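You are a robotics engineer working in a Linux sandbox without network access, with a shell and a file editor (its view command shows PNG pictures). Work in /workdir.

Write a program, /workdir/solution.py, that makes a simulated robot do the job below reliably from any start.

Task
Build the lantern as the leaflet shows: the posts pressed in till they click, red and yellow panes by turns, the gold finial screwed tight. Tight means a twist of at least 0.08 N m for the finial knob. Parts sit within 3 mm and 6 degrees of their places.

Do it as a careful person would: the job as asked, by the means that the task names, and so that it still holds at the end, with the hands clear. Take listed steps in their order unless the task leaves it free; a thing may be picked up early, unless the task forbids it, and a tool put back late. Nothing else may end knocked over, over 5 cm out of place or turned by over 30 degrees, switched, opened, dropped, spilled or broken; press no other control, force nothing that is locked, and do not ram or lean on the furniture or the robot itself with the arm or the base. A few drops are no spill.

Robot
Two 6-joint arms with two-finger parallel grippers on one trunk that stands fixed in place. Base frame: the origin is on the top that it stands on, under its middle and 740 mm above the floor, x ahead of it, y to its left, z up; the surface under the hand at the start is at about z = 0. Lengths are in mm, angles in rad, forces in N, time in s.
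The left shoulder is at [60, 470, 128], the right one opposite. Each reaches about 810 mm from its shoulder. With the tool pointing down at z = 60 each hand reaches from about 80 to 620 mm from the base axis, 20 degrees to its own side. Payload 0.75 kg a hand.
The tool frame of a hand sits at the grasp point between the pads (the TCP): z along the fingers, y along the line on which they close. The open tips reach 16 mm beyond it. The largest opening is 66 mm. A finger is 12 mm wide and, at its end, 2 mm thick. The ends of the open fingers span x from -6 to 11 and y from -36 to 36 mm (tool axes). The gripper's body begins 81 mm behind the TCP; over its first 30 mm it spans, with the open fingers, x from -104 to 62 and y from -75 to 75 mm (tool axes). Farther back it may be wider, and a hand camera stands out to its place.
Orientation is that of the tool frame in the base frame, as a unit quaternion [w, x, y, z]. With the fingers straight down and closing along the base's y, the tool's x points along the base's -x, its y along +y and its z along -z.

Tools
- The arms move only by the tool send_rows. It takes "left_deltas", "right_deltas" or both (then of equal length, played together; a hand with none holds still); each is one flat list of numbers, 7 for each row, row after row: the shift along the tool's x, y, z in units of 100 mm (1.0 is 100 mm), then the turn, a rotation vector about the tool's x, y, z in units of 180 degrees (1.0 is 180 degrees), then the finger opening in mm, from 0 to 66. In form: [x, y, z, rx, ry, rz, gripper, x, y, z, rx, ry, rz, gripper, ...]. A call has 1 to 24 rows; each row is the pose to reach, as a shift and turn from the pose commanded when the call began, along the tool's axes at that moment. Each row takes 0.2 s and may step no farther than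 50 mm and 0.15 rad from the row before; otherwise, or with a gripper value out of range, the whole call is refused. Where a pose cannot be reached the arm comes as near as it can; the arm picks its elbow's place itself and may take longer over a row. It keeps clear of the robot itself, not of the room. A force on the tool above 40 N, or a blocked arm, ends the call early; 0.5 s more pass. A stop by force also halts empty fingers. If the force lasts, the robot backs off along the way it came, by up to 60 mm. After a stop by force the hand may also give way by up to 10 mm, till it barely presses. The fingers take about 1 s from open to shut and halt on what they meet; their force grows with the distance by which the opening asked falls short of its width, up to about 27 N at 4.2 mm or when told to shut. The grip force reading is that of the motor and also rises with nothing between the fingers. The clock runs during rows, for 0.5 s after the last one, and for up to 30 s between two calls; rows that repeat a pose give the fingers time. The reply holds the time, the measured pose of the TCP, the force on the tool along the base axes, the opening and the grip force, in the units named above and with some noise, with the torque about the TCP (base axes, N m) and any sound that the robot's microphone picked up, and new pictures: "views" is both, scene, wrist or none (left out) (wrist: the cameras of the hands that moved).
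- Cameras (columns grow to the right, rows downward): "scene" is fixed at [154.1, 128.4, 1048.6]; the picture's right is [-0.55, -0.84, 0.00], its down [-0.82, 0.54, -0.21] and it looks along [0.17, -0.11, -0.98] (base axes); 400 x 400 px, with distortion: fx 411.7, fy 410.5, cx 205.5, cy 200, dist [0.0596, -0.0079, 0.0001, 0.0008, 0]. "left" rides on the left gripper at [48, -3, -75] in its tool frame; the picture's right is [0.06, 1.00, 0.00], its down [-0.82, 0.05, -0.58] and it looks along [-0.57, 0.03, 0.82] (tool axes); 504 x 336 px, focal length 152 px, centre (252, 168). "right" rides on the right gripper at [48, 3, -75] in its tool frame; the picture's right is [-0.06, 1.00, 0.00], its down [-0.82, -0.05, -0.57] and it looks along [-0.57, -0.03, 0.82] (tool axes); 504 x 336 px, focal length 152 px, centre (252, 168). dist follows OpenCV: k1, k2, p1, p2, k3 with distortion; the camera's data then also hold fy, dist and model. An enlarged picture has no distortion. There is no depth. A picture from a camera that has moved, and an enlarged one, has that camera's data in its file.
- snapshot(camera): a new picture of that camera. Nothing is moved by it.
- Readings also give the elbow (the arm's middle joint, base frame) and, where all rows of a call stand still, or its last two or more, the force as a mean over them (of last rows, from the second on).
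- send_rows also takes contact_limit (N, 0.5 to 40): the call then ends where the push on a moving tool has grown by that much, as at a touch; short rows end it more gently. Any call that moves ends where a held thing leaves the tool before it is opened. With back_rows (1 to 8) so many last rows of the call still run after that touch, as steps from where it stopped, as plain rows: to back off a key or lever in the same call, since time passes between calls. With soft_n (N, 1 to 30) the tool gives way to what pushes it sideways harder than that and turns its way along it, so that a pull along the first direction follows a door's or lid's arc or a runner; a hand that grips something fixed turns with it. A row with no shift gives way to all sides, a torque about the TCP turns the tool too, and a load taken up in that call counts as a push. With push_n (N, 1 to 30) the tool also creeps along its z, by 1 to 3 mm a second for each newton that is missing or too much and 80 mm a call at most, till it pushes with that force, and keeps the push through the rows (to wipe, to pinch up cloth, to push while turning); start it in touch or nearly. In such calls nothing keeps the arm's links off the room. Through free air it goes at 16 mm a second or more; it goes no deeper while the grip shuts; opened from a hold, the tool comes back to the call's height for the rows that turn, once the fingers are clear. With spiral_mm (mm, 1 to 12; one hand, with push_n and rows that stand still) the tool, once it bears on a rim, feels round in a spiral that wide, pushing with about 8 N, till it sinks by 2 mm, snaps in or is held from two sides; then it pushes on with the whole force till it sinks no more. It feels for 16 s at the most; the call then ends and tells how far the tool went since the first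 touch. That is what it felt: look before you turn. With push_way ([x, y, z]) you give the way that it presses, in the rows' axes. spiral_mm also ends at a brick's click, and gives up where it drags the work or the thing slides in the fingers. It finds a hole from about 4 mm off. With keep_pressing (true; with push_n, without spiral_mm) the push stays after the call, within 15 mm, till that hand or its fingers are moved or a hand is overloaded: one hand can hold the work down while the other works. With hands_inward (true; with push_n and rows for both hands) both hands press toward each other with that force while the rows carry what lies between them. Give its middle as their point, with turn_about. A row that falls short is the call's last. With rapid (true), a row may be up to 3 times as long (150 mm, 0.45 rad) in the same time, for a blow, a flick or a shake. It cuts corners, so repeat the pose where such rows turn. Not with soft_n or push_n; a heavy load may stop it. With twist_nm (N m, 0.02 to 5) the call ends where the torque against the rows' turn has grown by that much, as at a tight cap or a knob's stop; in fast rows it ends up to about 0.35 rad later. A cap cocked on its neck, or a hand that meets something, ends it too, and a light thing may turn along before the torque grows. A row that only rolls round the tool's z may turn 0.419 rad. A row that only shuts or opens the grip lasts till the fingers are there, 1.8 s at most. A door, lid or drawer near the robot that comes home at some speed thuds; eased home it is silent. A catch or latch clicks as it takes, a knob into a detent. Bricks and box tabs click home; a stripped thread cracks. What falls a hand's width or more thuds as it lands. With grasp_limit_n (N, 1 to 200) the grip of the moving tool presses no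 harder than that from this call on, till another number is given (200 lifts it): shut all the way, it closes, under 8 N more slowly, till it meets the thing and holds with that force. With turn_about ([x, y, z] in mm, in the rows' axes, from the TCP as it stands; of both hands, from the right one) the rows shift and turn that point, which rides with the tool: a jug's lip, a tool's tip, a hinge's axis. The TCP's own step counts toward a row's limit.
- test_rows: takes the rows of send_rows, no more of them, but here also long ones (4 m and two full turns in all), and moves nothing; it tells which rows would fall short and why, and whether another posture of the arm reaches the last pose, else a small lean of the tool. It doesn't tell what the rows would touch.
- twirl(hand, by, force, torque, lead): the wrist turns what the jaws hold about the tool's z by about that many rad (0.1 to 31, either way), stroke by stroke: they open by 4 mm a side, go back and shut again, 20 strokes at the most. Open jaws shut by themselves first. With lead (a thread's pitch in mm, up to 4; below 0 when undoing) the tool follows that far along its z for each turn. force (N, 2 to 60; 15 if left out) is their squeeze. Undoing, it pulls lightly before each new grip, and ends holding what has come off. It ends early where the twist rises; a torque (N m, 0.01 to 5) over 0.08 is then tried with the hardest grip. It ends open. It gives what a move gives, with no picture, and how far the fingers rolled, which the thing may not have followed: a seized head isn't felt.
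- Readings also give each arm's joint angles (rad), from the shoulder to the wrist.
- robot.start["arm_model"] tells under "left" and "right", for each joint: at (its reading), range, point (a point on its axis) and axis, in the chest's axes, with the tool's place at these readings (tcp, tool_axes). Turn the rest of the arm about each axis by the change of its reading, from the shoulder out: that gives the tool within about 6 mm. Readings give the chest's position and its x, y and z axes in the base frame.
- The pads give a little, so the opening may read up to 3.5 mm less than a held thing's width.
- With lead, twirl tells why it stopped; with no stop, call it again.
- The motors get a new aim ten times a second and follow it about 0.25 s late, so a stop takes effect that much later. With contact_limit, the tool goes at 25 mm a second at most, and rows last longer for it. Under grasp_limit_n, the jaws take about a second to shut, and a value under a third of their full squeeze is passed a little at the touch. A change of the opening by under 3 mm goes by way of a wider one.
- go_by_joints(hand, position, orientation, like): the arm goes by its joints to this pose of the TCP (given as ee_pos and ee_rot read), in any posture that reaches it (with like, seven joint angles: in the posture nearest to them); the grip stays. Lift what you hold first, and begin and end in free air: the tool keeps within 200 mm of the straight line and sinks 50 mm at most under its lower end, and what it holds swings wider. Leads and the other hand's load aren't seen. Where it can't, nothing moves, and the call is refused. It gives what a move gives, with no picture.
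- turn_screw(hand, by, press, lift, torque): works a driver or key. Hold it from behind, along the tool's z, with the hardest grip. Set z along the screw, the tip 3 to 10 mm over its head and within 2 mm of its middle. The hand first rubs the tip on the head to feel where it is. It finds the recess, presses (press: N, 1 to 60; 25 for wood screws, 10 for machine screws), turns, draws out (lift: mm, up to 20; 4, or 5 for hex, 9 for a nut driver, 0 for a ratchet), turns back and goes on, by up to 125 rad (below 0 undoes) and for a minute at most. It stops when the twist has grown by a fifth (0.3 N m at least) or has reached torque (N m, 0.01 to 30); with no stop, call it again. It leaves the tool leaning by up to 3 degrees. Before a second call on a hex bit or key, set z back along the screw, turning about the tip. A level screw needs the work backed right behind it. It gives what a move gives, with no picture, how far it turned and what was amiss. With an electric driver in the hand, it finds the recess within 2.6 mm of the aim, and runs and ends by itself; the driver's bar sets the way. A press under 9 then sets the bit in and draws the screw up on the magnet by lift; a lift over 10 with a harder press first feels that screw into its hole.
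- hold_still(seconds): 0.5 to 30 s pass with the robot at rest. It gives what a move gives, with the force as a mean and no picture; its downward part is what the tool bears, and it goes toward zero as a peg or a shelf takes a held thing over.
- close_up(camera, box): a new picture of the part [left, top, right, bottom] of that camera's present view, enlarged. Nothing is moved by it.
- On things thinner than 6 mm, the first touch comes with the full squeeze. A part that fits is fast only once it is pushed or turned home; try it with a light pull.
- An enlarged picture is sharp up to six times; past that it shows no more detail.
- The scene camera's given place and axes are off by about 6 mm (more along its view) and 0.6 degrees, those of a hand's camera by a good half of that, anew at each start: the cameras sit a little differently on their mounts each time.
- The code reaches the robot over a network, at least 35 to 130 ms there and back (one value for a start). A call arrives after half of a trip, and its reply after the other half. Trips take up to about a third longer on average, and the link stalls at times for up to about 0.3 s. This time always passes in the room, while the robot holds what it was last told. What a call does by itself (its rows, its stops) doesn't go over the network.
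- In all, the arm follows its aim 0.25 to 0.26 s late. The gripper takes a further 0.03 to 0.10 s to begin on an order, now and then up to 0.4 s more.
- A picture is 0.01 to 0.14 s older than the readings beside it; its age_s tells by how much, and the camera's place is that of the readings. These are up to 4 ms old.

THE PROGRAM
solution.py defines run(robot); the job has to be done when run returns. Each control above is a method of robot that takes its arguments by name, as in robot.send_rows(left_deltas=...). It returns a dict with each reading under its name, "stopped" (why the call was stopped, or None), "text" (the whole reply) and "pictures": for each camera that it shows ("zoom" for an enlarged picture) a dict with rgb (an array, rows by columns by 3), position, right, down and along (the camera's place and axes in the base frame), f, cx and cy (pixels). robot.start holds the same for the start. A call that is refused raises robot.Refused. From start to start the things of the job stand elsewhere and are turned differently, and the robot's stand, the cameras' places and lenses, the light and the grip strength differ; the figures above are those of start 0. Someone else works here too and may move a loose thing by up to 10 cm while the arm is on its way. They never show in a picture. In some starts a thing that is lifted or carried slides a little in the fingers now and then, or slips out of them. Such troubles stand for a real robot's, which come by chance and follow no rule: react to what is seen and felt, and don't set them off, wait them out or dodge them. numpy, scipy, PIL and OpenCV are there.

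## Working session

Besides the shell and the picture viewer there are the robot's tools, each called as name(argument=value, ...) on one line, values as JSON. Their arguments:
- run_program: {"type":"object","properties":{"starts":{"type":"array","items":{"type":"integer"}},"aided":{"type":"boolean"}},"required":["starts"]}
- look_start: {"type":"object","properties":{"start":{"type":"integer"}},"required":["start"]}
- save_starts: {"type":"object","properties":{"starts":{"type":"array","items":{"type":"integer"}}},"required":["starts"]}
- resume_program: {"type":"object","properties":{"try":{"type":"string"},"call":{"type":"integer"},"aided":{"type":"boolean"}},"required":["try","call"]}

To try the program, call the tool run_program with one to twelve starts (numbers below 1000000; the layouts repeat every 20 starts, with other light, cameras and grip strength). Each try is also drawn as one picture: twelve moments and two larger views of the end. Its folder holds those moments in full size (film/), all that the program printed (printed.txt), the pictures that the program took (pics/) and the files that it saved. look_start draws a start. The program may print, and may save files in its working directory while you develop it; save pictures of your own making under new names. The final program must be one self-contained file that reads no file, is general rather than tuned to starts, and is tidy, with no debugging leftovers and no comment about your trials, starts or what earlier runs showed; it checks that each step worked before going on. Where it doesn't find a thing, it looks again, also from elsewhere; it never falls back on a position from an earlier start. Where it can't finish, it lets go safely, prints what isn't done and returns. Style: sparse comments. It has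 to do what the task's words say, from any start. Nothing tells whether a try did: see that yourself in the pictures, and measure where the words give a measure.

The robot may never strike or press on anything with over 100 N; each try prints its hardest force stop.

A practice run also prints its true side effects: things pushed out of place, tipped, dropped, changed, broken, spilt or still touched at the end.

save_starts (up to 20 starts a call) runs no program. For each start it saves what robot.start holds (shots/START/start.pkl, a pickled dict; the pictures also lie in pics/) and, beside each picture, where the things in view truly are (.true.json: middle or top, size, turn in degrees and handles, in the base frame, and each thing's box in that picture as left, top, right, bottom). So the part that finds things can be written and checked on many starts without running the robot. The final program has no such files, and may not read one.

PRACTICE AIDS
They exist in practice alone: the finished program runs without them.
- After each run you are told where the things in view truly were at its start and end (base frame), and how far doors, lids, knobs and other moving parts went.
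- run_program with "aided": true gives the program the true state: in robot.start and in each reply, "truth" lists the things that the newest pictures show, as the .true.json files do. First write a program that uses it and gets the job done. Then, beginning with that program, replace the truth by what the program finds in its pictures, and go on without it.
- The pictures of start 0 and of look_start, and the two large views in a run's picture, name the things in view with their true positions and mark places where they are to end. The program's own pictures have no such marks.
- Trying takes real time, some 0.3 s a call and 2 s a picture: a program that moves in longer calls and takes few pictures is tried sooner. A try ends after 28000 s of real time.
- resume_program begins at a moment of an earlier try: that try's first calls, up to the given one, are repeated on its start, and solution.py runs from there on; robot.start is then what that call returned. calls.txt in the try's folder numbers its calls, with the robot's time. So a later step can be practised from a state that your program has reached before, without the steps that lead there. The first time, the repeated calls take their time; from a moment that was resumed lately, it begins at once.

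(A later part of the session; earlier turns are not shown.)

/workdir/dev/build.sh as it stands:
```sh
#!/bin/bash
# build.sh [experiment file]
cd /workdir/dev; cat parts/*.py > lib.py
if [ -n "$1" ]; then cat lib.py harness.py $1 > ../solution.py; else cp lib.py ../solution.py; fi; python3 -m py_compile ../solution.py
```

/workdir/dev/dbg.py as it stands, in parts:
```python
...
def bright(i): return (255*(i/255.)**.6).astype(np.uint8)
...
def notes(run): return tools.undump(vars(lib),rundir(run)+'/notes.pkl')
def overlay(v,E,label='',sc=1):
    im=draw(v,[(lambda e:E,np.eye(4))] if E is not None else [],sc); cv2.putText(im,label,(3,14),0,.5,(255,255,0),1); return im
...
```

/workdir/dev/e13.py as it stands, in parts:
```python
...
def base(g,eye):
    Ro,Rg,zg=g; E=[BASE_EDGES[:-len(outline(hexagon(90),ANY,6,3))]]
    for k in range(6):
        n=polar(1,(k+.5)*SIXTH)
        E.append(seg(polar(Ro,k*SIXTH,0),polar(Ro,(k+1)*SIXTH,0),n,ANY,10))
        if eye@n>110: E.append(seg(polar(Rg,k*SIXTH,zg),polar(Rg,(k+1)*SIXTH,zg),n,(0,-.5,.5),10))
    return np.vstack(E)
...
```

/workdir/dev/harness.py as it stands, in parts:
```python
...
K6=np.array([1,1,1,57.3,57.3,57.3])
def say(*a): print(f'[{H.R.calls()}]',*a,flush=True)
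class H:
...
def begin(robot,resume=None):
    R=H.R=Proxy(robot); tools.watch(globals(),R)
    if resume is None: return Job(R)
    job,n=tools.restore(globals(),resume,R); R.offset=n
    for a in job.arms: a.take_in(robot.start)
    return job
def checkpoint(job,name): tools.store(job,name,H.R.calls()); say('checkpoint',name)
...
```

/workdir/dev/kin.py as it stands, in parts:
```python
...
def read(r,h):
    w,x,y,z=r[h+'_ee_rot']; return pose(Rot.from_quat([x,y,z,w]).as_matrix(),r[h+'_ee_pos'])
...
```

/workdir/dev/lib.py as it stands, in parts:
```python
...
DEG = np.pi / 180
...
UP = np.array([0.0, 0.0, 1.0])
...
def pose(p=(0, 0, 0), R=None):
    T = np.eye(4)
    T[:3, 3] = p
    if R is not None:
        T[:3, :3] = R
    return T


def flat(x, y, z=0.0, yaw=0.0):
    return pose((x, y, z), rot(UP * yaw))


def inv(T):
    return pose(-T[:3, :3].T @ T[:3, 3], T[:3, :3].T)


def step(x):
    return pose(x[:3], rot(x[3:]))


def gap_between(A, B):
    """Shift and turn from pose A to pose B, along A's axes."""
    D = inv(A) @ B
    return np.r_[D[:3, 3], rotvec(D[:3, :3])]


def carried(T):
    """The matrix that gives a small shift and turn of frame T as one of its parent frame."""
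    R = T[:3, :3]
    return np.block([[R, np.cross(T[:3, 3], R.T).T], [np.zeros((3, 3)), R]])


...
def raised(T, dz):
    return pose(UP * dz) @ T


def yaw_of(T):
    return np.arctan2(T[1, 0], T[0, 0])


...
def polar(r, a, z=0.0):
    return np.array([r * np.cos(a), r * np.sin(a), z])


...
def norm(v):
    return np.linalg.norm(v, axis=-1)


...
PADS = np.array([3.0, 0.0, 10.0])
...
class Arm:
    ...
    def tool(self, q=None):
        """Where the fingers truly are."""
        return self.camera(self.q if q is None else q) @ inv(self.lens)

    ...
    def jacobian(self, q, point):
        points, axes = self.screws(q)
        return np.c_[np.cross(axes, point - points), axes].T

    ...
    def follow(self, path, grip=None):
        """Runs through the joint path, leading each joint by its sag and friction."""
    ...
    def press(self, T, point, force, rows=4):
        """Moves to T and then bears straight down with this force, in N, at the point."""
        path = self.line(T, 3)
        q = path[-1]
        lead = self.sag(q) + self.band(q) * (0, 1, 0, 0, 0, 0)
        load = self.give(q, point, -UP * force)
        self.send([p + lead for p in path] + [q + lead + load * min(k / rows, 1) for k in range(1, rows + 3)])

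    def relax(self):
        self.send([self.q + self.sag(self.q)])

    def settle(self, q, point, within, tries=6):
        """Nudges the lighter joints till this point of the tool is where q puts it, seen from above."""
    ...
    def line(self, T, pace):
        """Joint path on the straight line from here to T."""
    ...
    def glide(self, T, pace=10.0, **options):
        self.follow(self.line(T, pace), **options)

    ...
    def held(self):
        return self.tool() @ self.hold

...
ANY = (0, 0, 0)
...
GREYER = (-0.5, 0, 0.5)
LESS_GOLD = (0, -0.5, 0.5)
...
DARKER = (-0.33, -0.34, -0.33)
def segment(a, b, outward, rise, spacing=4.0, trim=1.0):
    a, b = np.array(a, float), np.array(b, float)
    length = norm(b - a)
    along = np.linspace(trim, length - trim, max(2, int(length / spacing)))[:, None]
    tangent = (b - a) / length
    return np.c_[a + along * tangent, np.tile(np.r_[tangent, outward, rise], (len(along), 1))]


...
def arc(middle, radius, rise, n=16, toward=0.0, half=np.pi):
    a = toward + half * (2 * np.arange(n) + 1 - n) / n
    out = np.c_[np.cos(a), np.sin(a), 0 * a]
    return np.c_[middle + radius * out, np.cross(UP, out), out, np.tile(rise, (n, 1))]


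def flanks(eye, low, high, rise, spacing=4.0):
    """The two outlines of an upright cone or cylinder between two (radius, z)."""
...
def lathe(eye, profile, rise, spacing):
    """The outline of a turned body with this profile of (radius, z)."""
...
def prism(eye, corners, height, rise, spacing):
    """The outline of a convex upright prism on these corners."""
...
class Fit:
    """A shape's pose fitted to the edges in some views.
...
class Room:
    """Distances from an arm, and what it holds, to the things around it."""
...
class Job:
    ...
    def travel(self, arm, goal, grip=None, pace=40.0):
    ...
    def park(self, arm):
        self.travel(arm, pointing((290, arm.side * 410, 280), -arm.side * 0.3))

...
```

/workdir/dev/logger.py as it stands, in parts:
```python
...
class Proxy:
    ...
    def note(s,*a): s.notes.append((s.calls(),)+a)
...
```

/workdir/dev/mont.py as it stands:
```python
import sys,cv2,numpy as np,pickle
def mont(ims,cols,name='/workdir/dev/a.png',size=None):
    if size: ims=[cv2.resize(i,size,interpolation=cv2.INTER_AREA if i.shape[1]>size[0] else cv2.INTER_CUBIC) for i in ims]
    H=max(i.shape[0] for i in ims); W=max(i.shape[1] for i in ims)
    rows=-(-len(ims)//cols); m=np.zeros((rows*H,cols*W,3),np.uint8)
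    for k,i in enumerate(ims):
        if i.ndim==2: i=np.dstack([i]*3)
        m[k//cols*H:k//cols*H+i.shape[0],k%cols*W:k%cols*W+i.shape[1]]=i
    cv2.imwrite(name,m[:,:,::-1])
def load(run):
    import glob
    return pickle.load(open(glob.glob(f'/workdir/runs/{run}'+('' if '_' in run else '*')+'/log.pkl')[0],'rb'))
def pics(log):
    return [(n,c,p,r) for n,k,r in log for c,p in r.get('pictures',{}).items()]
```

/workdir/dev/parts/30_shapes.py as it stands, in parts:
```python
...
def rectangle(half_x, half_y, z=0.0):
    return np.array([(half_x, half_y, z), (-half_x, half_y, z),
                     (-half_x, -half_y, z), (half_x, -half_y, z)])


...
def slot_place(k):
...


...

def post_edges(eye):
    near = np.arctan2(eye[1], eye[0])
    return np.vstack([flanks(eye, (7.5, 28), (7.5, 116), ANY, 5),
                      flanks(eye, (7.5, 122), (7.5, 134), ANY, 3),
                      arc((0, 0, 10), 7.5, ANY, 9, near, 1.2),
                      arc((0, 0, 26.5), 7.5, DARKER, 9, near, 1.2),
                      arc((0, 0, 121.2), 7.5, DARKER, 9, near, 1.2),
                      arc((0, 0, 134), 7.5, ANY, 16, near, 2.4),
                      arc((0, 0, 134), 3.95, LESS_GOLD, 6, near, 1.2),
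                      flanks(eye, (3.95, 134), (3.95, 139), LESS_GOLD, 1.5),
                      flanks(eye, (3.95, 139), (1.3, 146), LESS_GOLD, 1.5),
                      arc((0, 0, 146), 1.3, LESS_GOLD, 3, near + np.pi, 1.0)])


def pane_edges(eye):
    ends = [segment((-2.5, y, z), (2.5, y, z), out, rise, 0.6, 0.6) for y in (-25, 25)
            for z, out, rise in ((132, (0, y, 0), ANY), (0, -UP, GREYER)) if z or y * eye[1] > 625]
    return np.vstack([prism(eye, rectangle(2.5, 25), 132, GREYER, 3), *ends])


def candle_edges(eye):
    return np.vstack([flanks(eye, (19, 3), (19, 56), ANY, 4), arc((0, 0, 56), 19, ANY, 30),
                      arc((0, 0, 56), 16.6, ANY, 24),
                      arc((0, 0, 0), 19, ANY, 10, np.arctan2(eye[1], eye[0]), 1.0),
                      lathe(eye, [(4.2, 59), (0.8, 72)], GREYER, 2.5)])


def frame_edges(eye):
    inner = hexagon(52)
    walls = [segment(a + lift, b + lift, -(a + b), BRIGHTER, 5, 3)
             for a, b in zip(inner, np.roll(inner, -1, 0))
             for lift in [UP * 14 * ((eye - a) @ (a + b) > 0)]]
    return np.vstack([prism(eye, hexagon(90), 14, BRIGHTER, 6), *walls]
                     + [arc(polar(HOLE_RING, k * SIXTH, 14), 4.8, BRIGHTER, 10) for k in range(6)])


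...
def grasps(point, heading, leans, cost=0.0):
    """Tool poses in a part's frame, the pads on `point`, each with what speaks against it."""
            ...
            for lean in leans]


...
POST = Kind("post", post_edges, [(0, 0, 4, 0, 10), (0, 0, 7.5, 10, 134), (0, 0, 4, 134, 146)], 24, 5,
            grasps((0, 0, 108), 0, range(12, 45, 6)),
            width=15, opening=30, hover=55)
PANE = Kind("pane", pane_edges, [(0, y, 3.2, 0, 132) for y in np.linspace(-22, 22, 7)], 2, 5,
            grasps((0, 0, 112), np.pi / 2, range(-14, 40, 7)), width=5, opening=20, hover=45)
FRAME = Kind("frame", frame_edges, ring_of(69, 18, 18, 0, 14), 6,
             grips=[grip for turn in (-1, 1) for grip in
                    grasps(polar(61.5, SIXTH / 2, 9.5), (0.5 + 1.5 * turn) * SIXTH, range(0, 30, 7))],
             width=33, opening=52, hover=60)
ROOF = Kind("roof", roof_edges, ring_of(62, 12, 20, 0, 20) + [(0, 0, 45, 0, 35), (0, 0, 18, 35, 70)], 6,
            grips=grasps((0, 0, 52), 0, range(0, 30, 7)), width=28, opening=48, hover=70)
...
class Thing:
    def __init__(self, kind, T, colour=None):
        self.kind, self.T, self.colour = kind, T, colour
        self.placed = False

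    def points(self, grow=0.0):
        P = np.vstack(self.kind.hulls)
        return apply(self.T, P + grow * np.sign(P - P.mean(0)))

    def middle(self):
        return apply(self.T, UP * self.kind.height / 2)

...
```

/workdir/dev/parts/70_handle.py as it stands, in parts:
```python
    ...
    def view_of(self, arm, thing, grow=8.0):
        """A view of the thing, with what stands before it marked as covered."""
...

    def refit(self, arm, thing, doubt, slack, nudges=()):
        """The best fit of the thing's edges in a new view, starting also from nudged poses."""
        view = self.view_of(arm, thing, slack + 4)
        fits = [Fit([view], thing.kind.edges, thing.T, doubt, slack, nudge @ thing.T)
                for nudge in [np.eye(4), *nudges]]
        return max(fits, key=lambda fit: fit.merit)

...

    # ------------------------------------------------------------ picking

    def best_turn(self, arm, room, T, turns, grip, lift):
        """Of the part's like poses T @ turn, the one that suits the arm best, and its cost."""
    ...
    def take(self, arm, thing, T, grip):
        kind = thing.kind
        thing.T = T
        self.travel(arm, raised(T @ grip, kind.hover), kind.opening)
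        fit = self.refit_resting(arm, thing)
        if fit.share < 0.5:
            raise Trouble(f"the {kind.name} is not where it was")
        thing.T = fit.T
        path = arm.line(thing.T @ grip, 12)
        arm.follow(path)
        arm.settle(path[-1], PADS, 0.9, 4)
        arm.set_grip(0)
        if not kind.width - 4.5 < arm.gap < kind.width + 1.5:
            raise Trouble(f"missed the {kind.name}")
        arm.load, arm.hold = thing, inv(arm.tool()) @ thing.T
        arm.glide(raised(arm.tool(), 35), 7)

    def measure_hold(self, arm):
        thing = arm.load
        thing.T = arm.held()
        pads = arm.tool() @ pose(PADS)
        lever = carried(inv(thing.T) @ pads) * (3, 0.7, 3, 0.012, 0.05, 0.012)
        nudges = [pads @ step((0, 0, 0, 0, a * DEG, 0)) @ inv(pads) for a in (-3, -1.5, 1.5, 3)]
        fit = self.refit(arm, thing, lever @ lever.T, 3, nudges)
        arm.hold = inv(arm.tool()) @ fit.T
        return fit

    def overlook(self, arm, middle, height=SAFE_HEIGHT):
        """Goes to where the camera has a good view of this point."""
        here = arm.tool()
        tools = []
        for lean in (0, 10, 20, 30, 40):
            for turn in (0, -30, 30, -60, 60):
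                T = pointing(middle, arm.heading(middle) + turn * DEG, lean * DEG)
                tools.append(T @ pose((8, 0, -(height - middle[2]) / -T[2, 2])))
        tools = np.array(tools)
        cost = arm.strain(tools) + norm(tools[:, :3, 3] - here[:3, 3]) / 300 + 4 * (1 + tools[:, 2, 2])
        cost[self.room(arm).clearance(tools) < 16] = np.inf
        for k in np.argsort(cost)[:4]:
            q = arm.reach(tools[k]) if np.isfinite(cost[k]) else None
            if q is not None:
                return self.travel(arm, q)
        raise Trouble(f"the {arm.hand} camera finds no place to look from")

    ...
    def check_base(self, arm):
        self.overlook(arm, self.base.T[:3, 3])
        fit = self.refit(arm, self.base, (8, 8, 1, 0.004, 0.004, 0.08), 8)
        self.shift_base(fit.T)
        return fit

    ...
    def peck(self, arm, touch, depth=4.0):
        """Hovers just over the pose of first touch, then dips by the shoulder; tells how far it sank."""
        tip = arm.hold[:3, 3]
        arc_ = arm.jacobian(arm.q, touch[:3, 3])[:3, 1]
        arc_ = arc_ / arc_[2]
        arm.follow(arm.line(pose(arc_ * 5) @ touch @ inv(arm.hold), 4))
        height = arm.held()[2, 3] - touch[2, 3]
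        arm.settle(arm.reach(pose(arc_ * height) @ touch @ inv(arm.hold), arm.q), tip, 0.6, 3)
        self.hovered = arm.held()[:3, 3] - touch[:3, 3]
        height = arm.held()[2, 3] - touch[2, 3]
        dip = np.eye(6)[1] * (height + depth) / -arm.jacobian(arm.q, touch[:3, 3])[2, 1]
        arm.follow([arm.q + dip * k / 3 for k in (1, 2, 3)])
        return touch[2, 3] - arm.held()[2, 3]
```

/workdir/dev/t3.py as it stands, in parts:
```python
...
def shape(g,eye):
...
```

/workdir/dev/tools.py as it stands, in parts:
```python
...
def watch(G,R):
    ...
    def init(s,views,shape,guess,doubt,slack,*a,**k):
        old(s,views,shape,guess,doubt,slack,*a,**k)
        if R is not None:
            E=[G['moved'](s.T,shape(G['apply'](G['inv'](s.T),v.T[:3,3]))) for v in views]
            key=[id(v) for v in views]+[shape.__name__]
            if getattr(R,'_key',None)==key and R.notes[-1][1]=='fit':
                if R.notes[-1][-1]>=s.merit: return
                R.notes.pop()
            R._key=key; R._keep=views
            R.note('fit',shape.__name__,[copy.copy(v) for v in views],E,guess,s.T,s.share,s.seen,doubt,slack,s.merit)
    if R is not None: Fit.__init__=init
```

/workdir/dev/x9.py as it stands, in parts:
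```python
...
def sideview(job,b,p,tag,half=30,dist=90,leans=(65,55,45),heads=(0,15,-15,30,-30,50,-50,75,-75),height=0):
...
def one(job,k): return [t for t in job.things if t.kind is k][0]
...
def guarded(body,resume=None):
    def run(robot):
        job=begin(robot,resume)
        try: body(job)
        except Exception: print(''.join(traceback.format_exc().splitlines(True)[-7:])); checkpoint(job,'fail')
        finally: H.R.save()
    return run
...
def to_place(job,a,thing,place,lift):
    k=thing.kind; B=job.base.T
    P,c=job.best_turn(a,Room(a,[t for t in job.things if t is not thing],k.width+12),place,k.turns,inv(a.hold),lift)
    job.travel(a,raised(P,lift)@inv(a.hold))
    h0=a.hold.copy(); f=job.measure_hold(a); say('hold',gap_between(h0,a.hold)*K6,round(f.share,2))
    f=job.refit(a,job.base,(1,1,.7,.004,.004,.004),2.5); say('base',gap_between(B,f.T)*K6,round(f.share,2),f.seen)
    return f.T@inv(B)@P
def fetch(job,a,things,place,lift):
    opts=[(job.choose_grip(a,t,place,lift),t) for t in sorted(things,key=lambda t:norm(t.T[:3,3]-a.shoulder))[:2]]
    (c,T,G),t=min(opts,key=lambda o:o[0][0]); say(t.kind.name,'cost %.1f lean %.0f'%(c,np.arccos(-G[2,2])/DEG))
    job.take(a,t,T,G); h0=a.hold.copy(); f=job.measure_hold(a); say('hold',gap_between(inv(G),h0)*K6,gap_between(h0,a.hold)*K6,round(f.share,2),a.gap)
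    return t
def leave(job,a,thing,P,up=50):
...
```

View /workdir/dev/a.png

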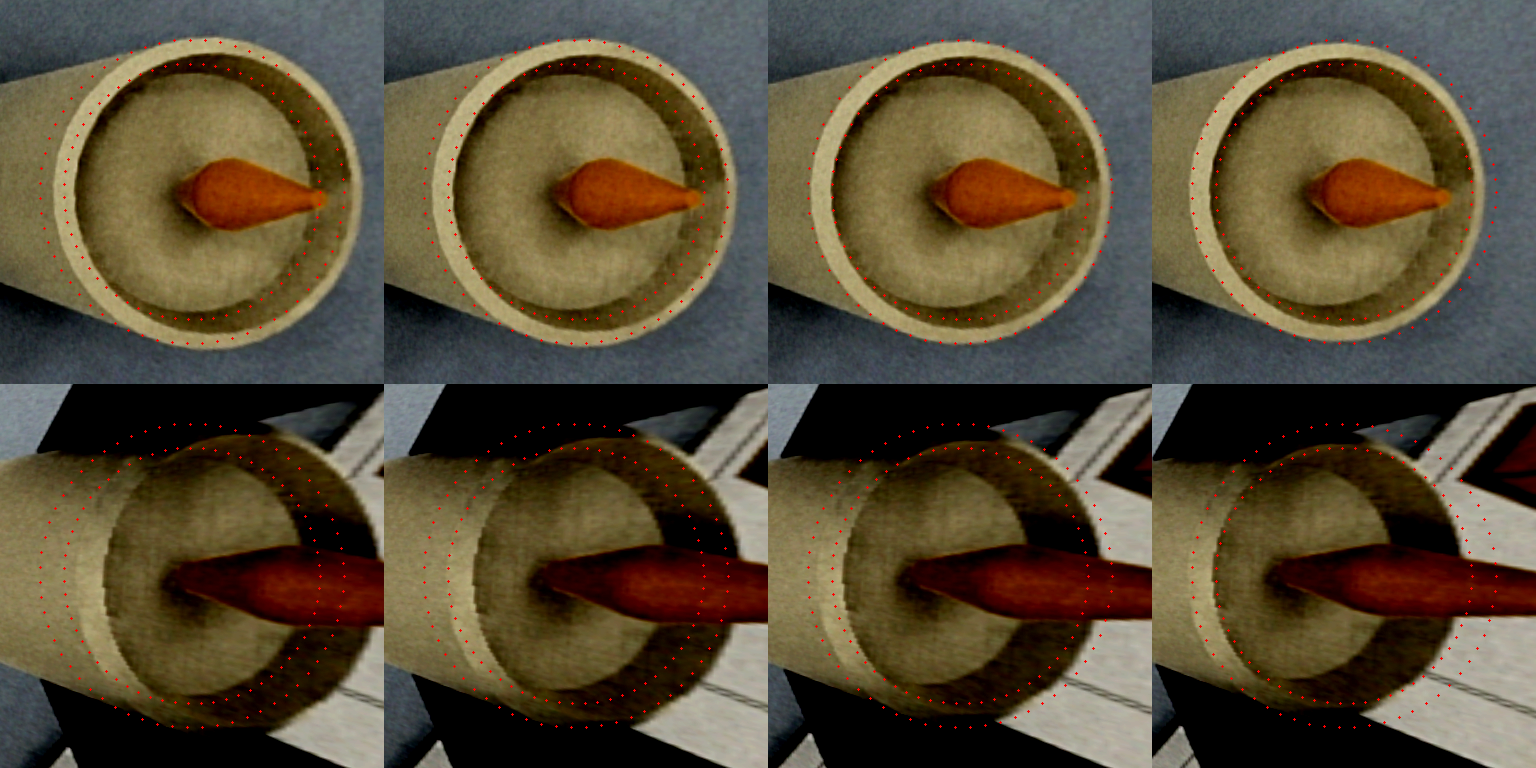

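```bash
cd /workdir/dev; python3 - <<'E'
import re
p='parts/30_shapes.py'; s=open(p).read()
a=s.index('def post_edges'); b=s.index('def frame_edges')
s=s[:a]+'''def post_edges(eye):
    near = np.arctan2(eye[1], eye[0])
    return np.vstack([flanks(eye, (7.33, 28), (7.33, 116), ANY, 5),
                      flanks(eye, (7.33, 122), (7.33, 133), ANY, 3),
                      arc((0, 0, 11), 7.33, ANY, 11, near, 1.2),
                      arc((0, 0, 26.7), 7.33, DARKER, 11, near, 1.2),
                      arc((0, 0, 120.8), 7.33, DARKER, 9, near, 1.2),
                      arc((0, 0, 133), 7.33, ANY, 16, near, 2.4),
                      arc((0, 0, 133), 3.7, LESS_GOLD, 6, near, 1.2),
                      flanks(eye, (3.7, 133), (3.7, 138.3), LESS_GOLD, 1.5),
                      flanks(eye, (3.7, 138.3), (1.25, 145.5), LESS_GOLD, 1.5),
                      arc((0, 0, 145.5), 1.25, LESS_GOLD, 3, near + np.pi, 1.0)])


def pane_edges(eye):
    ends = [segment((-2.5, y, z), (2.5, y, z), out, rise, 0.6, 0.6) for y in (-25, 25)
            for z, out, rise in ((132, (0, y, 0), ANY), (2.7, -UP, GREYER)) if z > 99 or y * eye[1] > 625]
    return np.vstack([prism(eye, rectangle(2.5, 25, 2.7), 129.3, GREYER, 3), *ends])


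def candle_edges(eye):
    near = np.arctan2(eye[1], eye[0])
    return np.vstack([flanks(eye, (19.1, 3), (19.1, 54), ANY, 4), arc((0, 0, 54.6), 19, ANY, 14, near, 1.6),
                      arc((0, 0, 56), 16.6, ANY, 24), arc((0, 0, 0), 19.1, ANY, 12, near, 1.0),
                      lathe(eye, [(4.1, 59), (0.85, 71)], GREYER, 2.5)])


'''+s[b:]
s=s.replace("24, 5,\n            grasps((0, 0, 108)","24, 6,\n            grasps((0, 0, 108)")
s=s.replace('''        self.placed = False
''','''        self.placed = False
        self.sunk = 12.0 if kind is PANE else -1.0

    def edges(self, eye):
        edges = self.kind.edges(eye)
        return edges[edges[:, 2] > self.sunk]
''')
open(p,'w').write(s)
p='parts/70_handle.py'; s=open(p).read()
a=s.index('    def refit(self'); b=s.index('    # ------------------------------------------------------------ picking')
s=s[:a]+'''    def refit(self, view, thing, doubt, slack, nudges=()):
        """The best fit of the thing's edges, starting also from nudged poses."""
        fits = [Fit([view], thing.edges, thing.T, doubt, slack, nudge @ thing.T)
                for nudge in [np.eye(4), *nudges]]
        return max(fits, key=lambda fit: fit.merit)

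    def refit_resting(self, arm, thing, reach=6.0):
        view = self.view_of(arm, thing, reach + 6)
        away = thing.T[:3, 3] - view.T[:3, 3]
        nudges = [pose(polar(d * reach, np.arctan2(away[1], away[0]))) for d in (-1, -0.5, 0, 0.5, 1)]
        doubt = np.array([reach, reach, 1.5, 0.005, 0.005, 0.1 if thing.kind.folds < 12 else 1e-3])
        if thing.kind is PANE:
            doubt[3:5] = 0.01, 0.04
            nudges = [n @ thing.T @ step((0, 0, 0, 0, a * DEG, 0)) @ inv(thing.T)
                      for n in nudges[::2] for a in (-4, -2, 0, 2, 4)]
        return self.refit(view, thing, doubt, reach, nudges)

'''+s[b:]
a=s.index('        arm.load, arm.hold = thing'); b=s.index('    def overlook')
s=s[:a]+'''        arm.load, arm.hold = thing, inv(arm.tool()) @ thing.T
        thing.sunk = -1.0
        arm.glide(flat(*thing.T[:2, 3], thing.T[2, 3] + 35, yaw_of(thing.T)) @ inv(arm.hold), 7)

    def measure_hold(self, arm, fresh=False):
        """Sees how the part sits in the fingers; a known hold gives way only to a clearly better fit."""
        thing = arm.load
        view = self.view_of(arm, thing)
        pads = view.tool @ pose(PADS)
        lever = carried(inv(thing.T) @ pads) * (3, 0.7, 3, 0.012, 0.05, 0.012)
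        nudges = [pads @ step((0, 0, 0, 0, a * DEG, 0)) @ inv(pads) for a in (-3, -1.5, 1.5, 3)]
        fit = self.refit(view, thing, lever @ lever.T, 3, nudges)
        if not fresh:
            same = self.refit(view, thing, lever @ lever.T / 900, 1)
            if fit.good < 1.1 * same.good + 3:
                fit = same
        arm.hold = inv(view.tool) @ fit.T
        return fit

'''+s[b:]
s=s.replace("self.refit(arm, self.base, (8, 8, 1, 0.004, 0.004, 0.08), 8)","self.refit(self.view_of(arm, self.base, 12), self.base, (8, 8, 1, 0.004, 0.004, 0.08), 8)")
a=s.index('        tip = arm.hold[:3, 3]')
s=s[:a]+'''        q = arm.line(touch @ inv(arm.hold), 50)[-1]
        rise = np.eye(6)[1] / arm.jacobian(q, touch[:3, 3])[2, 1]
        arm.glide(arm.tool(q + 5 * rise), 4)
        arm.settle(q + (arm.held()[2, 3] - touch[2, 3]) * rise, arm.hold[:3, 3], 0.6, 3)
        self.hovered = arm.held()[:3, 3] - touch[:3, 3]
        dip = (arm.held()[2, 3] - touch[2, 3] + depth) * rise
        arm.follow([arm.q - dip * k / 3 for k in (1, 2, 3)])
        return touch[2, 3] - arm.held()[2, 3]
'''
open(p,'w').write(s)
p='parts/30_shapes.py'; s=open(p).read()
s=s.replace("self.sunk = 12.0 if kind is PANE else -1.0","self.sunk = 12.0 if kind is PANE else -np.inf"); open(p,'w').write(s)
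p='parts/70_handle.py'; s=open(p).read()
s=s.replace("thing.sunk = -1.0","thing.sunk = -np.inf"); open(p,'w').write(s)
p='tools.py'; s=open(p).read()
s=s.replace("+[shape.__name__]","+[nm]").replace("R.note('fit',shape.__name__,","R.note('fit',nm,").replace("            key=[","            nm=shape.__self__.kind.name+'_edges' if hasattr(shape,'__self__') else shape.__name__\n            key=[")
open(p,'w').write(s)
p='xc.py'; s=open(p).read()
s=s.replace("job.refit(a,job.base,(1,1,.7,.004,.004,.004),2.5)","job.refit(job.view_of(a,job.base),job.base,(1,1,.7,.004,.004,.004),2.5)").replace("h0=a.hold.copy(); f=job.measure_hold(a); say('hold',gap_between(inv(G)","h0=a.hold.copy(); f=job.measure_hold(a,True); say('hold',gap_between(inv(G)")
s=s.replace("        job=begin(robot,resume)\n","        job=begin(robot,resume)\n        for t in job.things: t.__dict__.setdefault('sunk',12. if t.kind is PANE and t is not job.right.load else -np.inf)\n")
open(p,'w').write(s)
E
cat > b9.py <<'E'
def body(job):
    a,b=job.arms
    order=sorted(range(6),key=lambda k:-norm((job.base.T@slot_place(k))[:3,3]-b.shoulder))
    for n,k in enumerate(order):
        if not n: continue
        place=raised(job.base.T@slot_place(k),-12)
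        t=fetch(job,b,[t for t in job.things if t.colour==('red','yellow')[(k-order[0])%2] and not t.placed],place,15)
        room=Room(b,[x for x in job.things if x is not t],17)
        P,c=job.best_turn(b,room,place,PANE.turns,inv(b.hold),20)
        out=place[:3,0]
        for d in (20,-20):
            over=pose(out*d+UP*24)@P@inv(b.hold); t0=time.time()
            try: job.travel(b,over); break
            except Trouble as e: say(d,e,round(time.time()-t0))
        else: return
        B=job.base.T
        h0=b.hold.copy(); f=job.measure_hold(b); say('hold',gap_between(h0,b.hold)*K6,round(f.share,2))
        f=job.refit(job.view_of(b,job.base),job.base,(1,1,.7,.004,.004,.004),2.5); say('base',gap_between(B,f.T)*K6,round(f.share,2),f.seen)
        P=f.T@inv(B)@P; tip=lambda: (gap_between(raised(P,12),b.held())*K6).round(1)
        b.glide(raised(P,20)@inv(b.hold),4); say('between',tip())
        for j in range(10):
            d=job.peck(b,raised(P,12),5); say('peck',job.hovered.round(1),tip())
            if d>3: break
        else: return
        for F in(1,): b.press(P@inv(b.hold),b.hold[:3,3],F); say('press',F,tip(),b.heard)
        b.relax()
        leave(job,b,t,P)
    job.park(b); checkpoint(job,'panes')
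    t=one(job,ROOF); f=job.overlook(b,t.middle(),170); v=job.view_of(b,t,20); H.R.note('side','rooftop',v,t.T[:3,3])
    sideview(job,b,t.middle(),'roof',80,dist=150,leans=(80,70,60),heads=(0,-15,15,-30,30,-50,50),height=10)
    job.park(b)
    t=one(job,FRAME); place=raised(job.base.T,122)
    fetch(job,a,[t],place,28); checkpoint(job,'frame')
    P=to_place(job,a,t,place,28); tip=lambda: (gap_between(P,a.held())*K6).round(1)
    for j in range(5):
        d=job.peck(a,raised(P,13),7); say('peck',job.hovered.round(1),tip())
        if d>4: break
    else: return
    for F in(1,3): a.press(P@inv(a.hold),PADS,F); say('press',F,tip(),a.heard)
    a.relax(); leave(job,a,t,P); f=job.refit_resting(a,t,3); say('frame',gap_between(P,f.T)*K6,f.share)
    job.park(a); checkpoint(job,'framed')
run=guarded(body,'/workdir/runs/018_start0/cp_fail.pkl')
E
cat xc.py b9.py > x9.py; ./build.sh x9.py
```

```text
(no output)
```

resume_program(try="018_start0", call=211)

```text
start 0: the program ran to its end; ended at 662 s after 166 calls; force stops 1, the hardest at 46 N; side effects: lantern crown is still touched; picture: runs/019_start0/film.png
truly, at the start (base frame, mm): electric candle middle [451.0, -21.0, 36.0], turned -78.0 degrees; red pane middle [397.0, -265.0, 71.0], turned -86.0 degrees; red pane middle [438.0, -262.0, 71.0], turned -86.0 degrees; yellow pane middle [443.0, -342.0, 71.0], turned -86.0 degrees; red pane middle [483.0, -260.0, 71.0], turned -86.0 degrees; yellow pane middle [488.0, -339.0, 71.0], turned -86.0 degrees; lantern frame middle [191.0, 188.0, 7.0], turned -35.0 degrees; lantern roof middle [187.0, -296.0, 35.0], turned 13.0 degrees; lantern post middle [404.0, 239.0, 79.0], turned 110.0 degrees; lantern post middle [422.0, 190.0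, 79.0], turned 110.0 degrees; lantern post middle [440.0, 142.0, 79.0], turned 110.0 degrees; lantern post middle [453.0, 257.0, 79.0], turned 110.0 degrees; lantern post middle [471.0, 208.0, 79.0], turned 110.0 degrees; lantern post middle [489.0, 160.0, 79.0], turned 110.0 degrees; finial knob middle [326.0, -220.0, 22.0], turned 84.0 degrees; post holder middle [447.0, 199.0, 9.0], turned -70.0 degrees
truly, at the end (base frame, mm): electric candle middle [285.0, -70.0, 54.0], turned -106.0 degrees; red pane middle [316.0, -16.0, 84.0], turned -30.0 degrees; yellow pane middle [255.0, -19.0, 84.0], turned -150.0 degrees; red pane middle [229.0, -69.0, 84.0], turned -90.0 degrees; yellow pane middle [348.0, -70.0, 84.0], turned -90.0 degrees; red pane middle [314.0, -121.0, 84.0], turned -150.0 degrees; yellow pane middle [255.0, -121.0, 84.0], turned -30.0 degrees; lantern frame middle [214.0, 248.0, 7.0], turned -35.0 degrees; lantern roof middle [187.0, -296.0, 35.0], turned 13.0 degrees; lantern post middle [285.0, -138.0, 92.0], turned 75.0 degrees; lantern post middle [344.0, -104.0, 92.0], turned 90.0 degrees; lantern post middle [344.0, -36.0, 92.0], turned 90.0 degrees; lantern post middle [226.0, -104.0, 92.0], turned 60.0 degrees; lantern post middle [285.0, -2.0, 92.0], turned 90.0 degrees; lantern post middle [226.0, -36.0, 92.0], turned 75.0 degrees; finial knob middle [326.0, -220.0, 22.0], turned 84.0 degrees
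-0.2  -0.08  0.72] 0.85
[277] base [ 0.06 -0.04  0.48  0.01  0.07  0.03] 0.93 107
[278] between [ 1.3 -0.9  7.8 -0.  -0.1  0.3]
[283] peck [1.9 0.8 4.7] [ 0.5 -0.5 -4.4 -0.5  0.2  0.4]
[284] press 1 [  0.9  -0.5 -12.3  -0.4   0.2  -0. ] 
[289] base moved [-0.1  -0.03 -0.29  0.   -0.01  0.1 ] 1.0 95
[289] pane cost 0.4 lean 0
[297] hold [-0.08  0.25 -2.65 -0.14 -0.05  0.12] [-0.28  0.34  0.67  0.43  0.3  -0.02] 0.9 4.0
[300] hold [ 0.51 -2.26  0.64 -0.89 -0.25 -0.17] 0.71
[301] base [ 0.3   0.07  0.1  -0.03 -0.02 -0.08] 1.0 79
[302] between [-6.6  1.3  7.7 -0.3  0.3  1. ]
[307] peck [-7.   3.5  6. ] [-8.5  2.5  0.2  0.2  1.3  1.2]
[312] peck [-6.8  3.7  3.9] [-8.   3.4 -0.1  0.3  1.1  1.7]
[317] peck [ 5.6 -1.6  3.8] [ 5.8 -2.1 -0.   0.2  0.9 -0.5]
[322] peck [1.1 1.  5.3] [ 0.5 -1.3 -4.9 -0.8  0.2 -0.2]
[323] press 1 [  1.8   0.3 -12.   -0.3   0.   -0.1] 
[328] base moved [-0.03  0.2  -0.1   0.01 -0.   -0.3 ] 0.92 66
[328] pane cost 0.4 lean 0
[335] hold [-0.59 -0.26 -0.36 -0.12 -0.01  0.25] [ 0.39 -0.38  0.32  0.35  0.16 -0.25] 0.82 4.0
[337] hold [ 0.36 -0.04 -0.02 -0.01 -0.02 -0.03] 0.78
[338] base [ 0.25  0.23  0.03 -0.   -0.    0.03] 1.0 49
[339] between [ 1.2  1.3  8.8 -0.  -0.3 -0.3]
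[341] peck [1.2 0.7 4.9] [ 1.1 -0.7 -5.1 -0.9 -0.6 -0. ]
[342] press 1 [  0.6   0.3 -12.2  -0.5  -0.4   0. ] 
[347] base moved [ 0.17  0.1  -0.13  0.01 -0.01  0.03] 0.97 35
[347] pane cost 1.1 lean 0
[355] hold [ 0.92  0.96 -2.77  0.28 -0.63  0.07] [-0.1   4.53 -0.29  2.22  0.39 -0.  ] 0.55 4.0
[357] hold [-2.48 -7.05  1.34 -3.2   1.05  0.07] 0.74
[358] base [ 0.18  0.38  0.15 -0.02 -0.01  0.02] 0.88 33
[359] between [ 1.8 -1.2  8.4 -0.1  0.1  0. ]
[364] peck [1.7 0.4 8.4] [-2.7 -2.5 -6.4 -0.4  1.7  0.2]
[365] press 1 [  1.1  -1.9 -13.1  -0.3   0.4  -0.2] 
[370] base moved [-1.86 -0.07  0.06 -0.    0.   -0.05] 0.73 26
[371] checkpoint panes
[373] no side view roof
[374] frame cost 5.7 lean 0
                   ~~~~~~~^^^^^^^^^^^^^^^
  File "solution.py", line 268, in follow
    self.send(aims + [aims[-1]] * 2 + [path[-1] + self.sag(path[-1])], grip)
    ~~~~~~~~~^^^^^^^^^^^^^^^^^^^^^^^^^^^^^^^^^^^^^^^^^^^^^^^^^^^^^^^^^^^^^^^
  File "solution.py", line 259, in send
    raise Trouble(f"{self.hand} arm stopped: {reply['stopped']}")
<run_path>.Trouble: left arm stopped: stopped in row 9 (left hand): the force on the tool passed its limit at 46 N (the readings are from after the stop); the commanded pose is now the measured one

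[377] checkpoint fail
real time 326 calls 377
```

```bash
cd /workdir/dev; head -42 ../runs/019_start0/printed.txt | cut -c1-150; cat > t1.py <<'E'
from dbg import *
N=notes('019')
ims=fits(N,lambda n:n[0]>288 and n[2]!='base_edges')
ims+=fits(N,lambda n:n[0] in(301,358,370) and n[2]=='base_edges')
ims+=[bright(n[3].rgb) for n in N if n[1]=='side']
mont(ims,4,size=(420,280))
E
python3 t1.py
```

```text
[211] pane cost 0.6 lean 0
[218] hold [ 0.32  1.02 -0.9   0.14 -0.06  0.18] [ 0.74 -1.12  0.59  0.05 -0.28  0.12] 0.62 4.0
[221] hold [ 0.19 -4.67  0.86 -2.1  -0.18 -0.27] 0.65
[222] base [ 0.57  0.32  0.05  0.02 -0.   -0.07] 1.0 136
[223] between [-3.2 -2.3  8.3 -0.1 -0.   0.5]
[228] peck [-3.2  2.   4.9] [-2.6 -2.6  0.5 -0.3  0.3 -0. ]
[233] peck [-2.6  1.7  2.8] [-3.3 -1.8  0.4 -0.4  0.1  0.6]
[238] peck [-2.8  2.1  6.7] [-3.  -1.8  0.  -0.6  0.1 -0. ]
[243] peck [-2.2  0.9  3.8] [-1.6 -1.9  0.1 -0.5  0.1  0.3]
[248] peck [-2.   0.3  3.2] [-1.4 -1.5  0.2 -0.2  0.3 -0. ]
[253] peck [-1.7  0.9  6. ] [-1.1 -2.1 -0.1 -0.6 -0.  -0. ]
[258] peck [-0.6  0.2  4.4] [ 0.9 -1.8 -4.7 -0.5 -0.4  0.1]
[259] press 1 [  0.2  -1.1 -10.5  -0.4  -0.4   0.2] 
[264] base moved [ 0.17  0.28  0.06  0.   -0.05 -0.07] 0.98 121
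[264] pane cost 0.6 lean 0
[274] hold [-0.63  1.06 -0.94  0.25 -0.22 -0.22] [ 0.28 -0.96  0.32  0.06  0.45 -0.46] 0.57 4.0
[276] hold [ 0.21 -0.59  0.24 -0.2  -0.08  0.72] 0.85
[277] base [ 0.06 -0.04  0.48  0.01  0.07  0.03] 0.93 107
[278] between [ 1.3 -0.9  7.8 -0.  -0.1  0.3]
[283] peck [1.9 0.8 4.7] [ 0.5 -0.5 -4.4 -0.5  0.2  0.4]
[284] press 1 [  0.9  -0.5 -12.3  -0.4   0.2  -0. ] 
[289] base moved [-0.1  -0.03 -0.29  0.   -0.01  0.1 ] 1.0 95
[289] pane cost 0.4 lean 0
[297] hold [-0.08  0.25 -2.65 -0.14 -0.05  0.12] [-0.28  0.34  0.67  0.43  0.3  -0.02] 0.9 4.0
[300] hold [ 0.51 -2.26  0.64 -0.89 -0.25 -0.17] 0.71
[301] base [ 0.3   0.07  0.1  -0.03 -0.02 -0.08] 1.0 79
[302] between [-6.6  1.3  7.7 -0.3  0.3  1. ]
[307] peck [-7.   3.5  6. ] [-8.5  2.5  0.2  0.2  1.3  1.2]
[312] peck [-6.8  3.7  3.9] [-8.   3.4 -0.1  0.3  1.1  1.7]
[317] peck [ 5.6 -1.6  3.8] [ 5.8 -2.1 -0.   0.2  0.9 -0.5]
[322] peck [1.1 1.  5.3] [ 0.5 -1.3 -4.9 -0.8  0.2 -0.2]
[323] press 1 [  1.8   0.3 -12.   -0.3   0.   -0.1] 
[328] base moved [-0.03  0.2  -0.1   0.01 -0.   -0.3 ] 0.92 66
[328] pane cost 0.4 lean 0
[335] hold [-0.59 -0.26 -0.36 -0.12 -0.01  0.25] [ 0.39 -0.38  0.32  0.35  0.16 -0.25] 0.82 4.0
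[337] hold [ 0.36 -0.04 -0.02 -0.01 -0.02 -0.03] 0.78
[338] base [ 0.25  0.23  0.03 -0.   -0.    0.03] 1.0 49
[339] between [ 1.2  1.3  8.8 -0.  -0.3 -0.3]
[341] peck [1.2 0.7 4.9] [ 1.1 -0.7 -5.1 -0.9 -0.6 -0. ]
[342] press 1 [  0.6   0.3 -12.2  -0.5  -0.4   0. ] 
[347] base moved [ 0.17  0.1  -0.13  0.01 -0.01  0.03] 0.97 35
[347] pane cost 1.1 lean 0
```

View /workdir/dev/a.png

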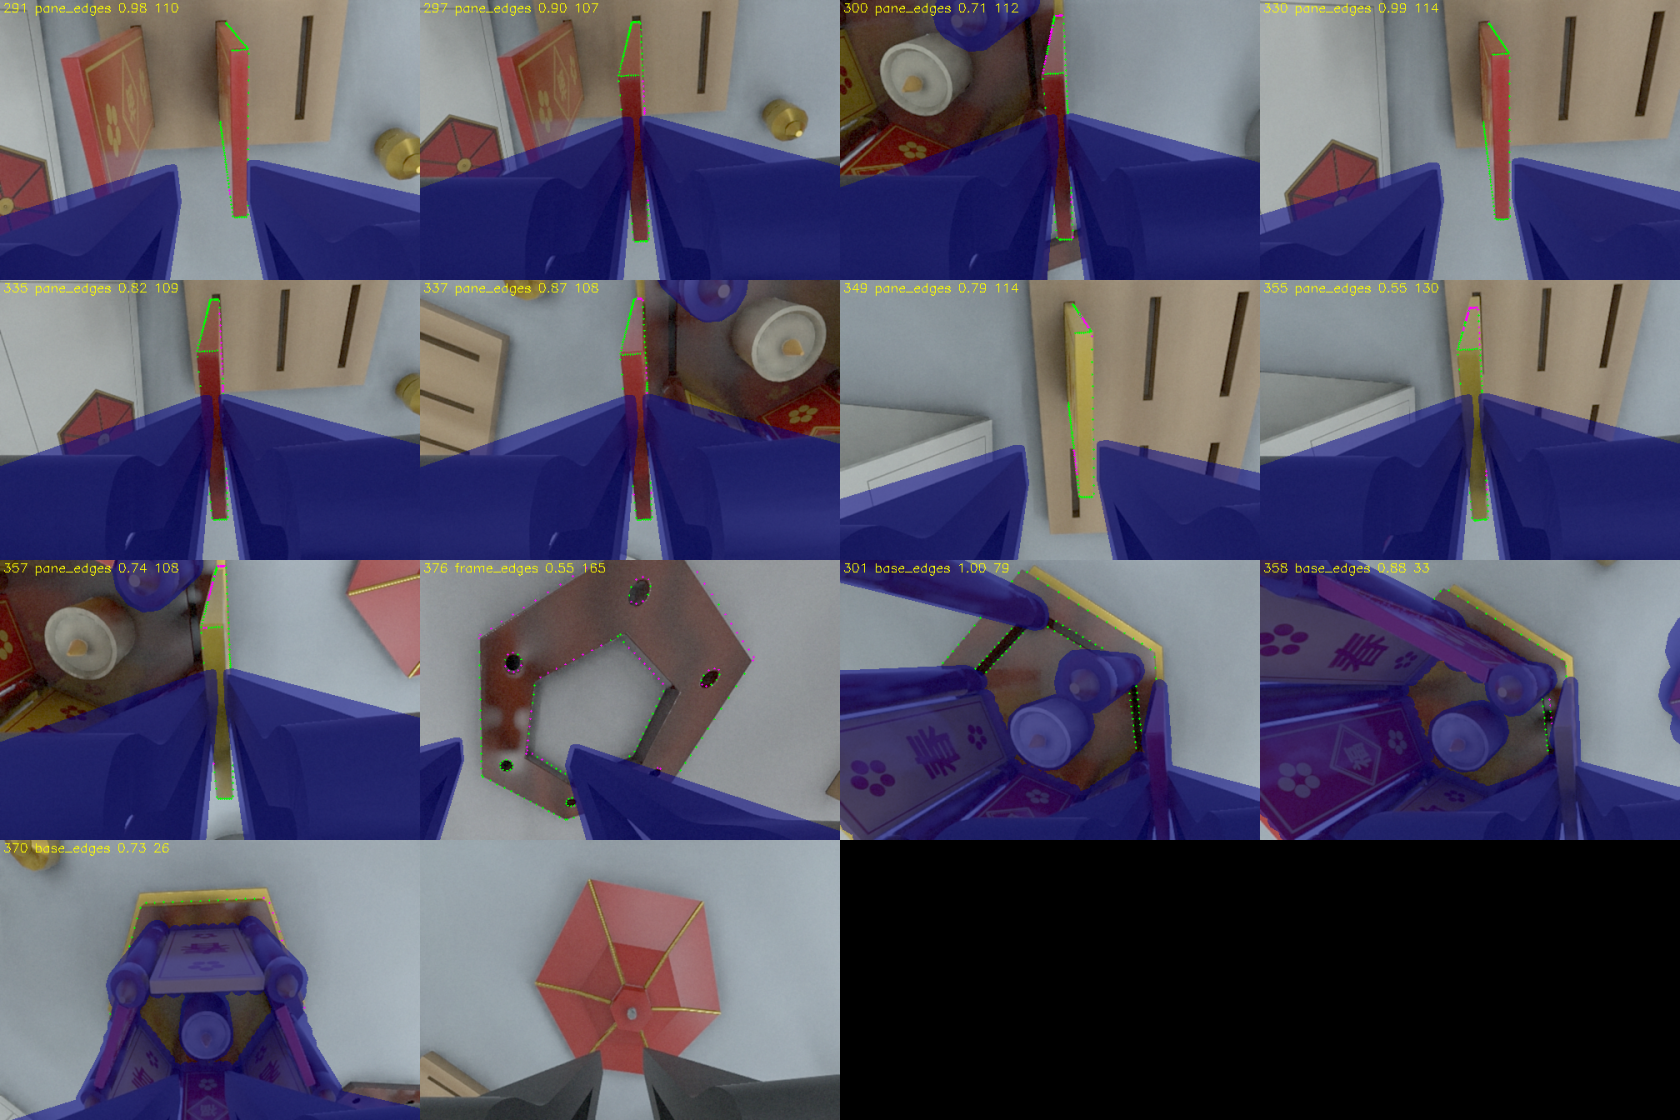

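```bash
cd /workdir/dev; tail -8 ../runs/019_start0/calls.txt | cut -c1-200; ls ../runs/019_start0/film; cat > t1.py <<'E'
from dbg import *
L=load('019')
for n,k,r in L[-6:]: print(n,r.get('time'),r.get('left_ee_pos'),r.get('left_ee_rot'),r.get('left_contact_force'),r.get('stopped'))
N=notes('019')
n=[n for n in N if n[1]=='fit'][-1]; print(n[5][:3,3],n[6][:3,3],yaw_of(n[6])/DEG)
import glob
f=sorted(glob.glob('/workdir/runs/019_start0/film/*'))
mont([overlay(n[3][0],n[4][0],sc=2)]+[cv2.resize(cv2.imread(x)[...,::-1],(672,672)) for x in f[-2:]],3)
E
python3 t1.py
```

```text
370 645.3 s close_up
371 649.0 s send_rows
372 652.1 s send_rows
373 652.2 s close_up
374 655.5 s send_rows
375 659.3 s send_rows
376 659.4 s close_up
377 661.9 s send_rows
00_335s.png
01_367s.png
02_388s.png
03_421s.png
04_443s.png
05_467s.png
06_518s.png
07_547s.png
08_579s.png
09_612s.png
10_645s.png
11_662s.png
send_rows: 652.1 [291.7, 405.5, 282.3] [0.017, 0.141, 0.989, -0.034] [-1.2, 0.0, 0.6] None
close_up: None None None None None
send_rows: 655.5 [291.7, 405.5, 282.3] [0.017, 0.141, 0.989, -0.034] [-1.4, -0.7, 0.5] None
send_rows: 659.3 [126.6, 187.5, 80.4] [0.004, 0.716, 0.697, -0.031] [-0.1, -1.7, -0.4] None
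close_up: None None None None None
send_rows: 661.9 [125.7, 182.6, 32.1] [0.015, 0.708, 0.706, -0.036] [-1.1, 1.4, 2.7] stopped in row 9 (left hand): the force on the tool passed its limit at 46 N (the readings are from after the stop); the commanded pose is now the measured one
[191. 188.   0.] [186.21 186.26   0.02] 144.67920962368373
```

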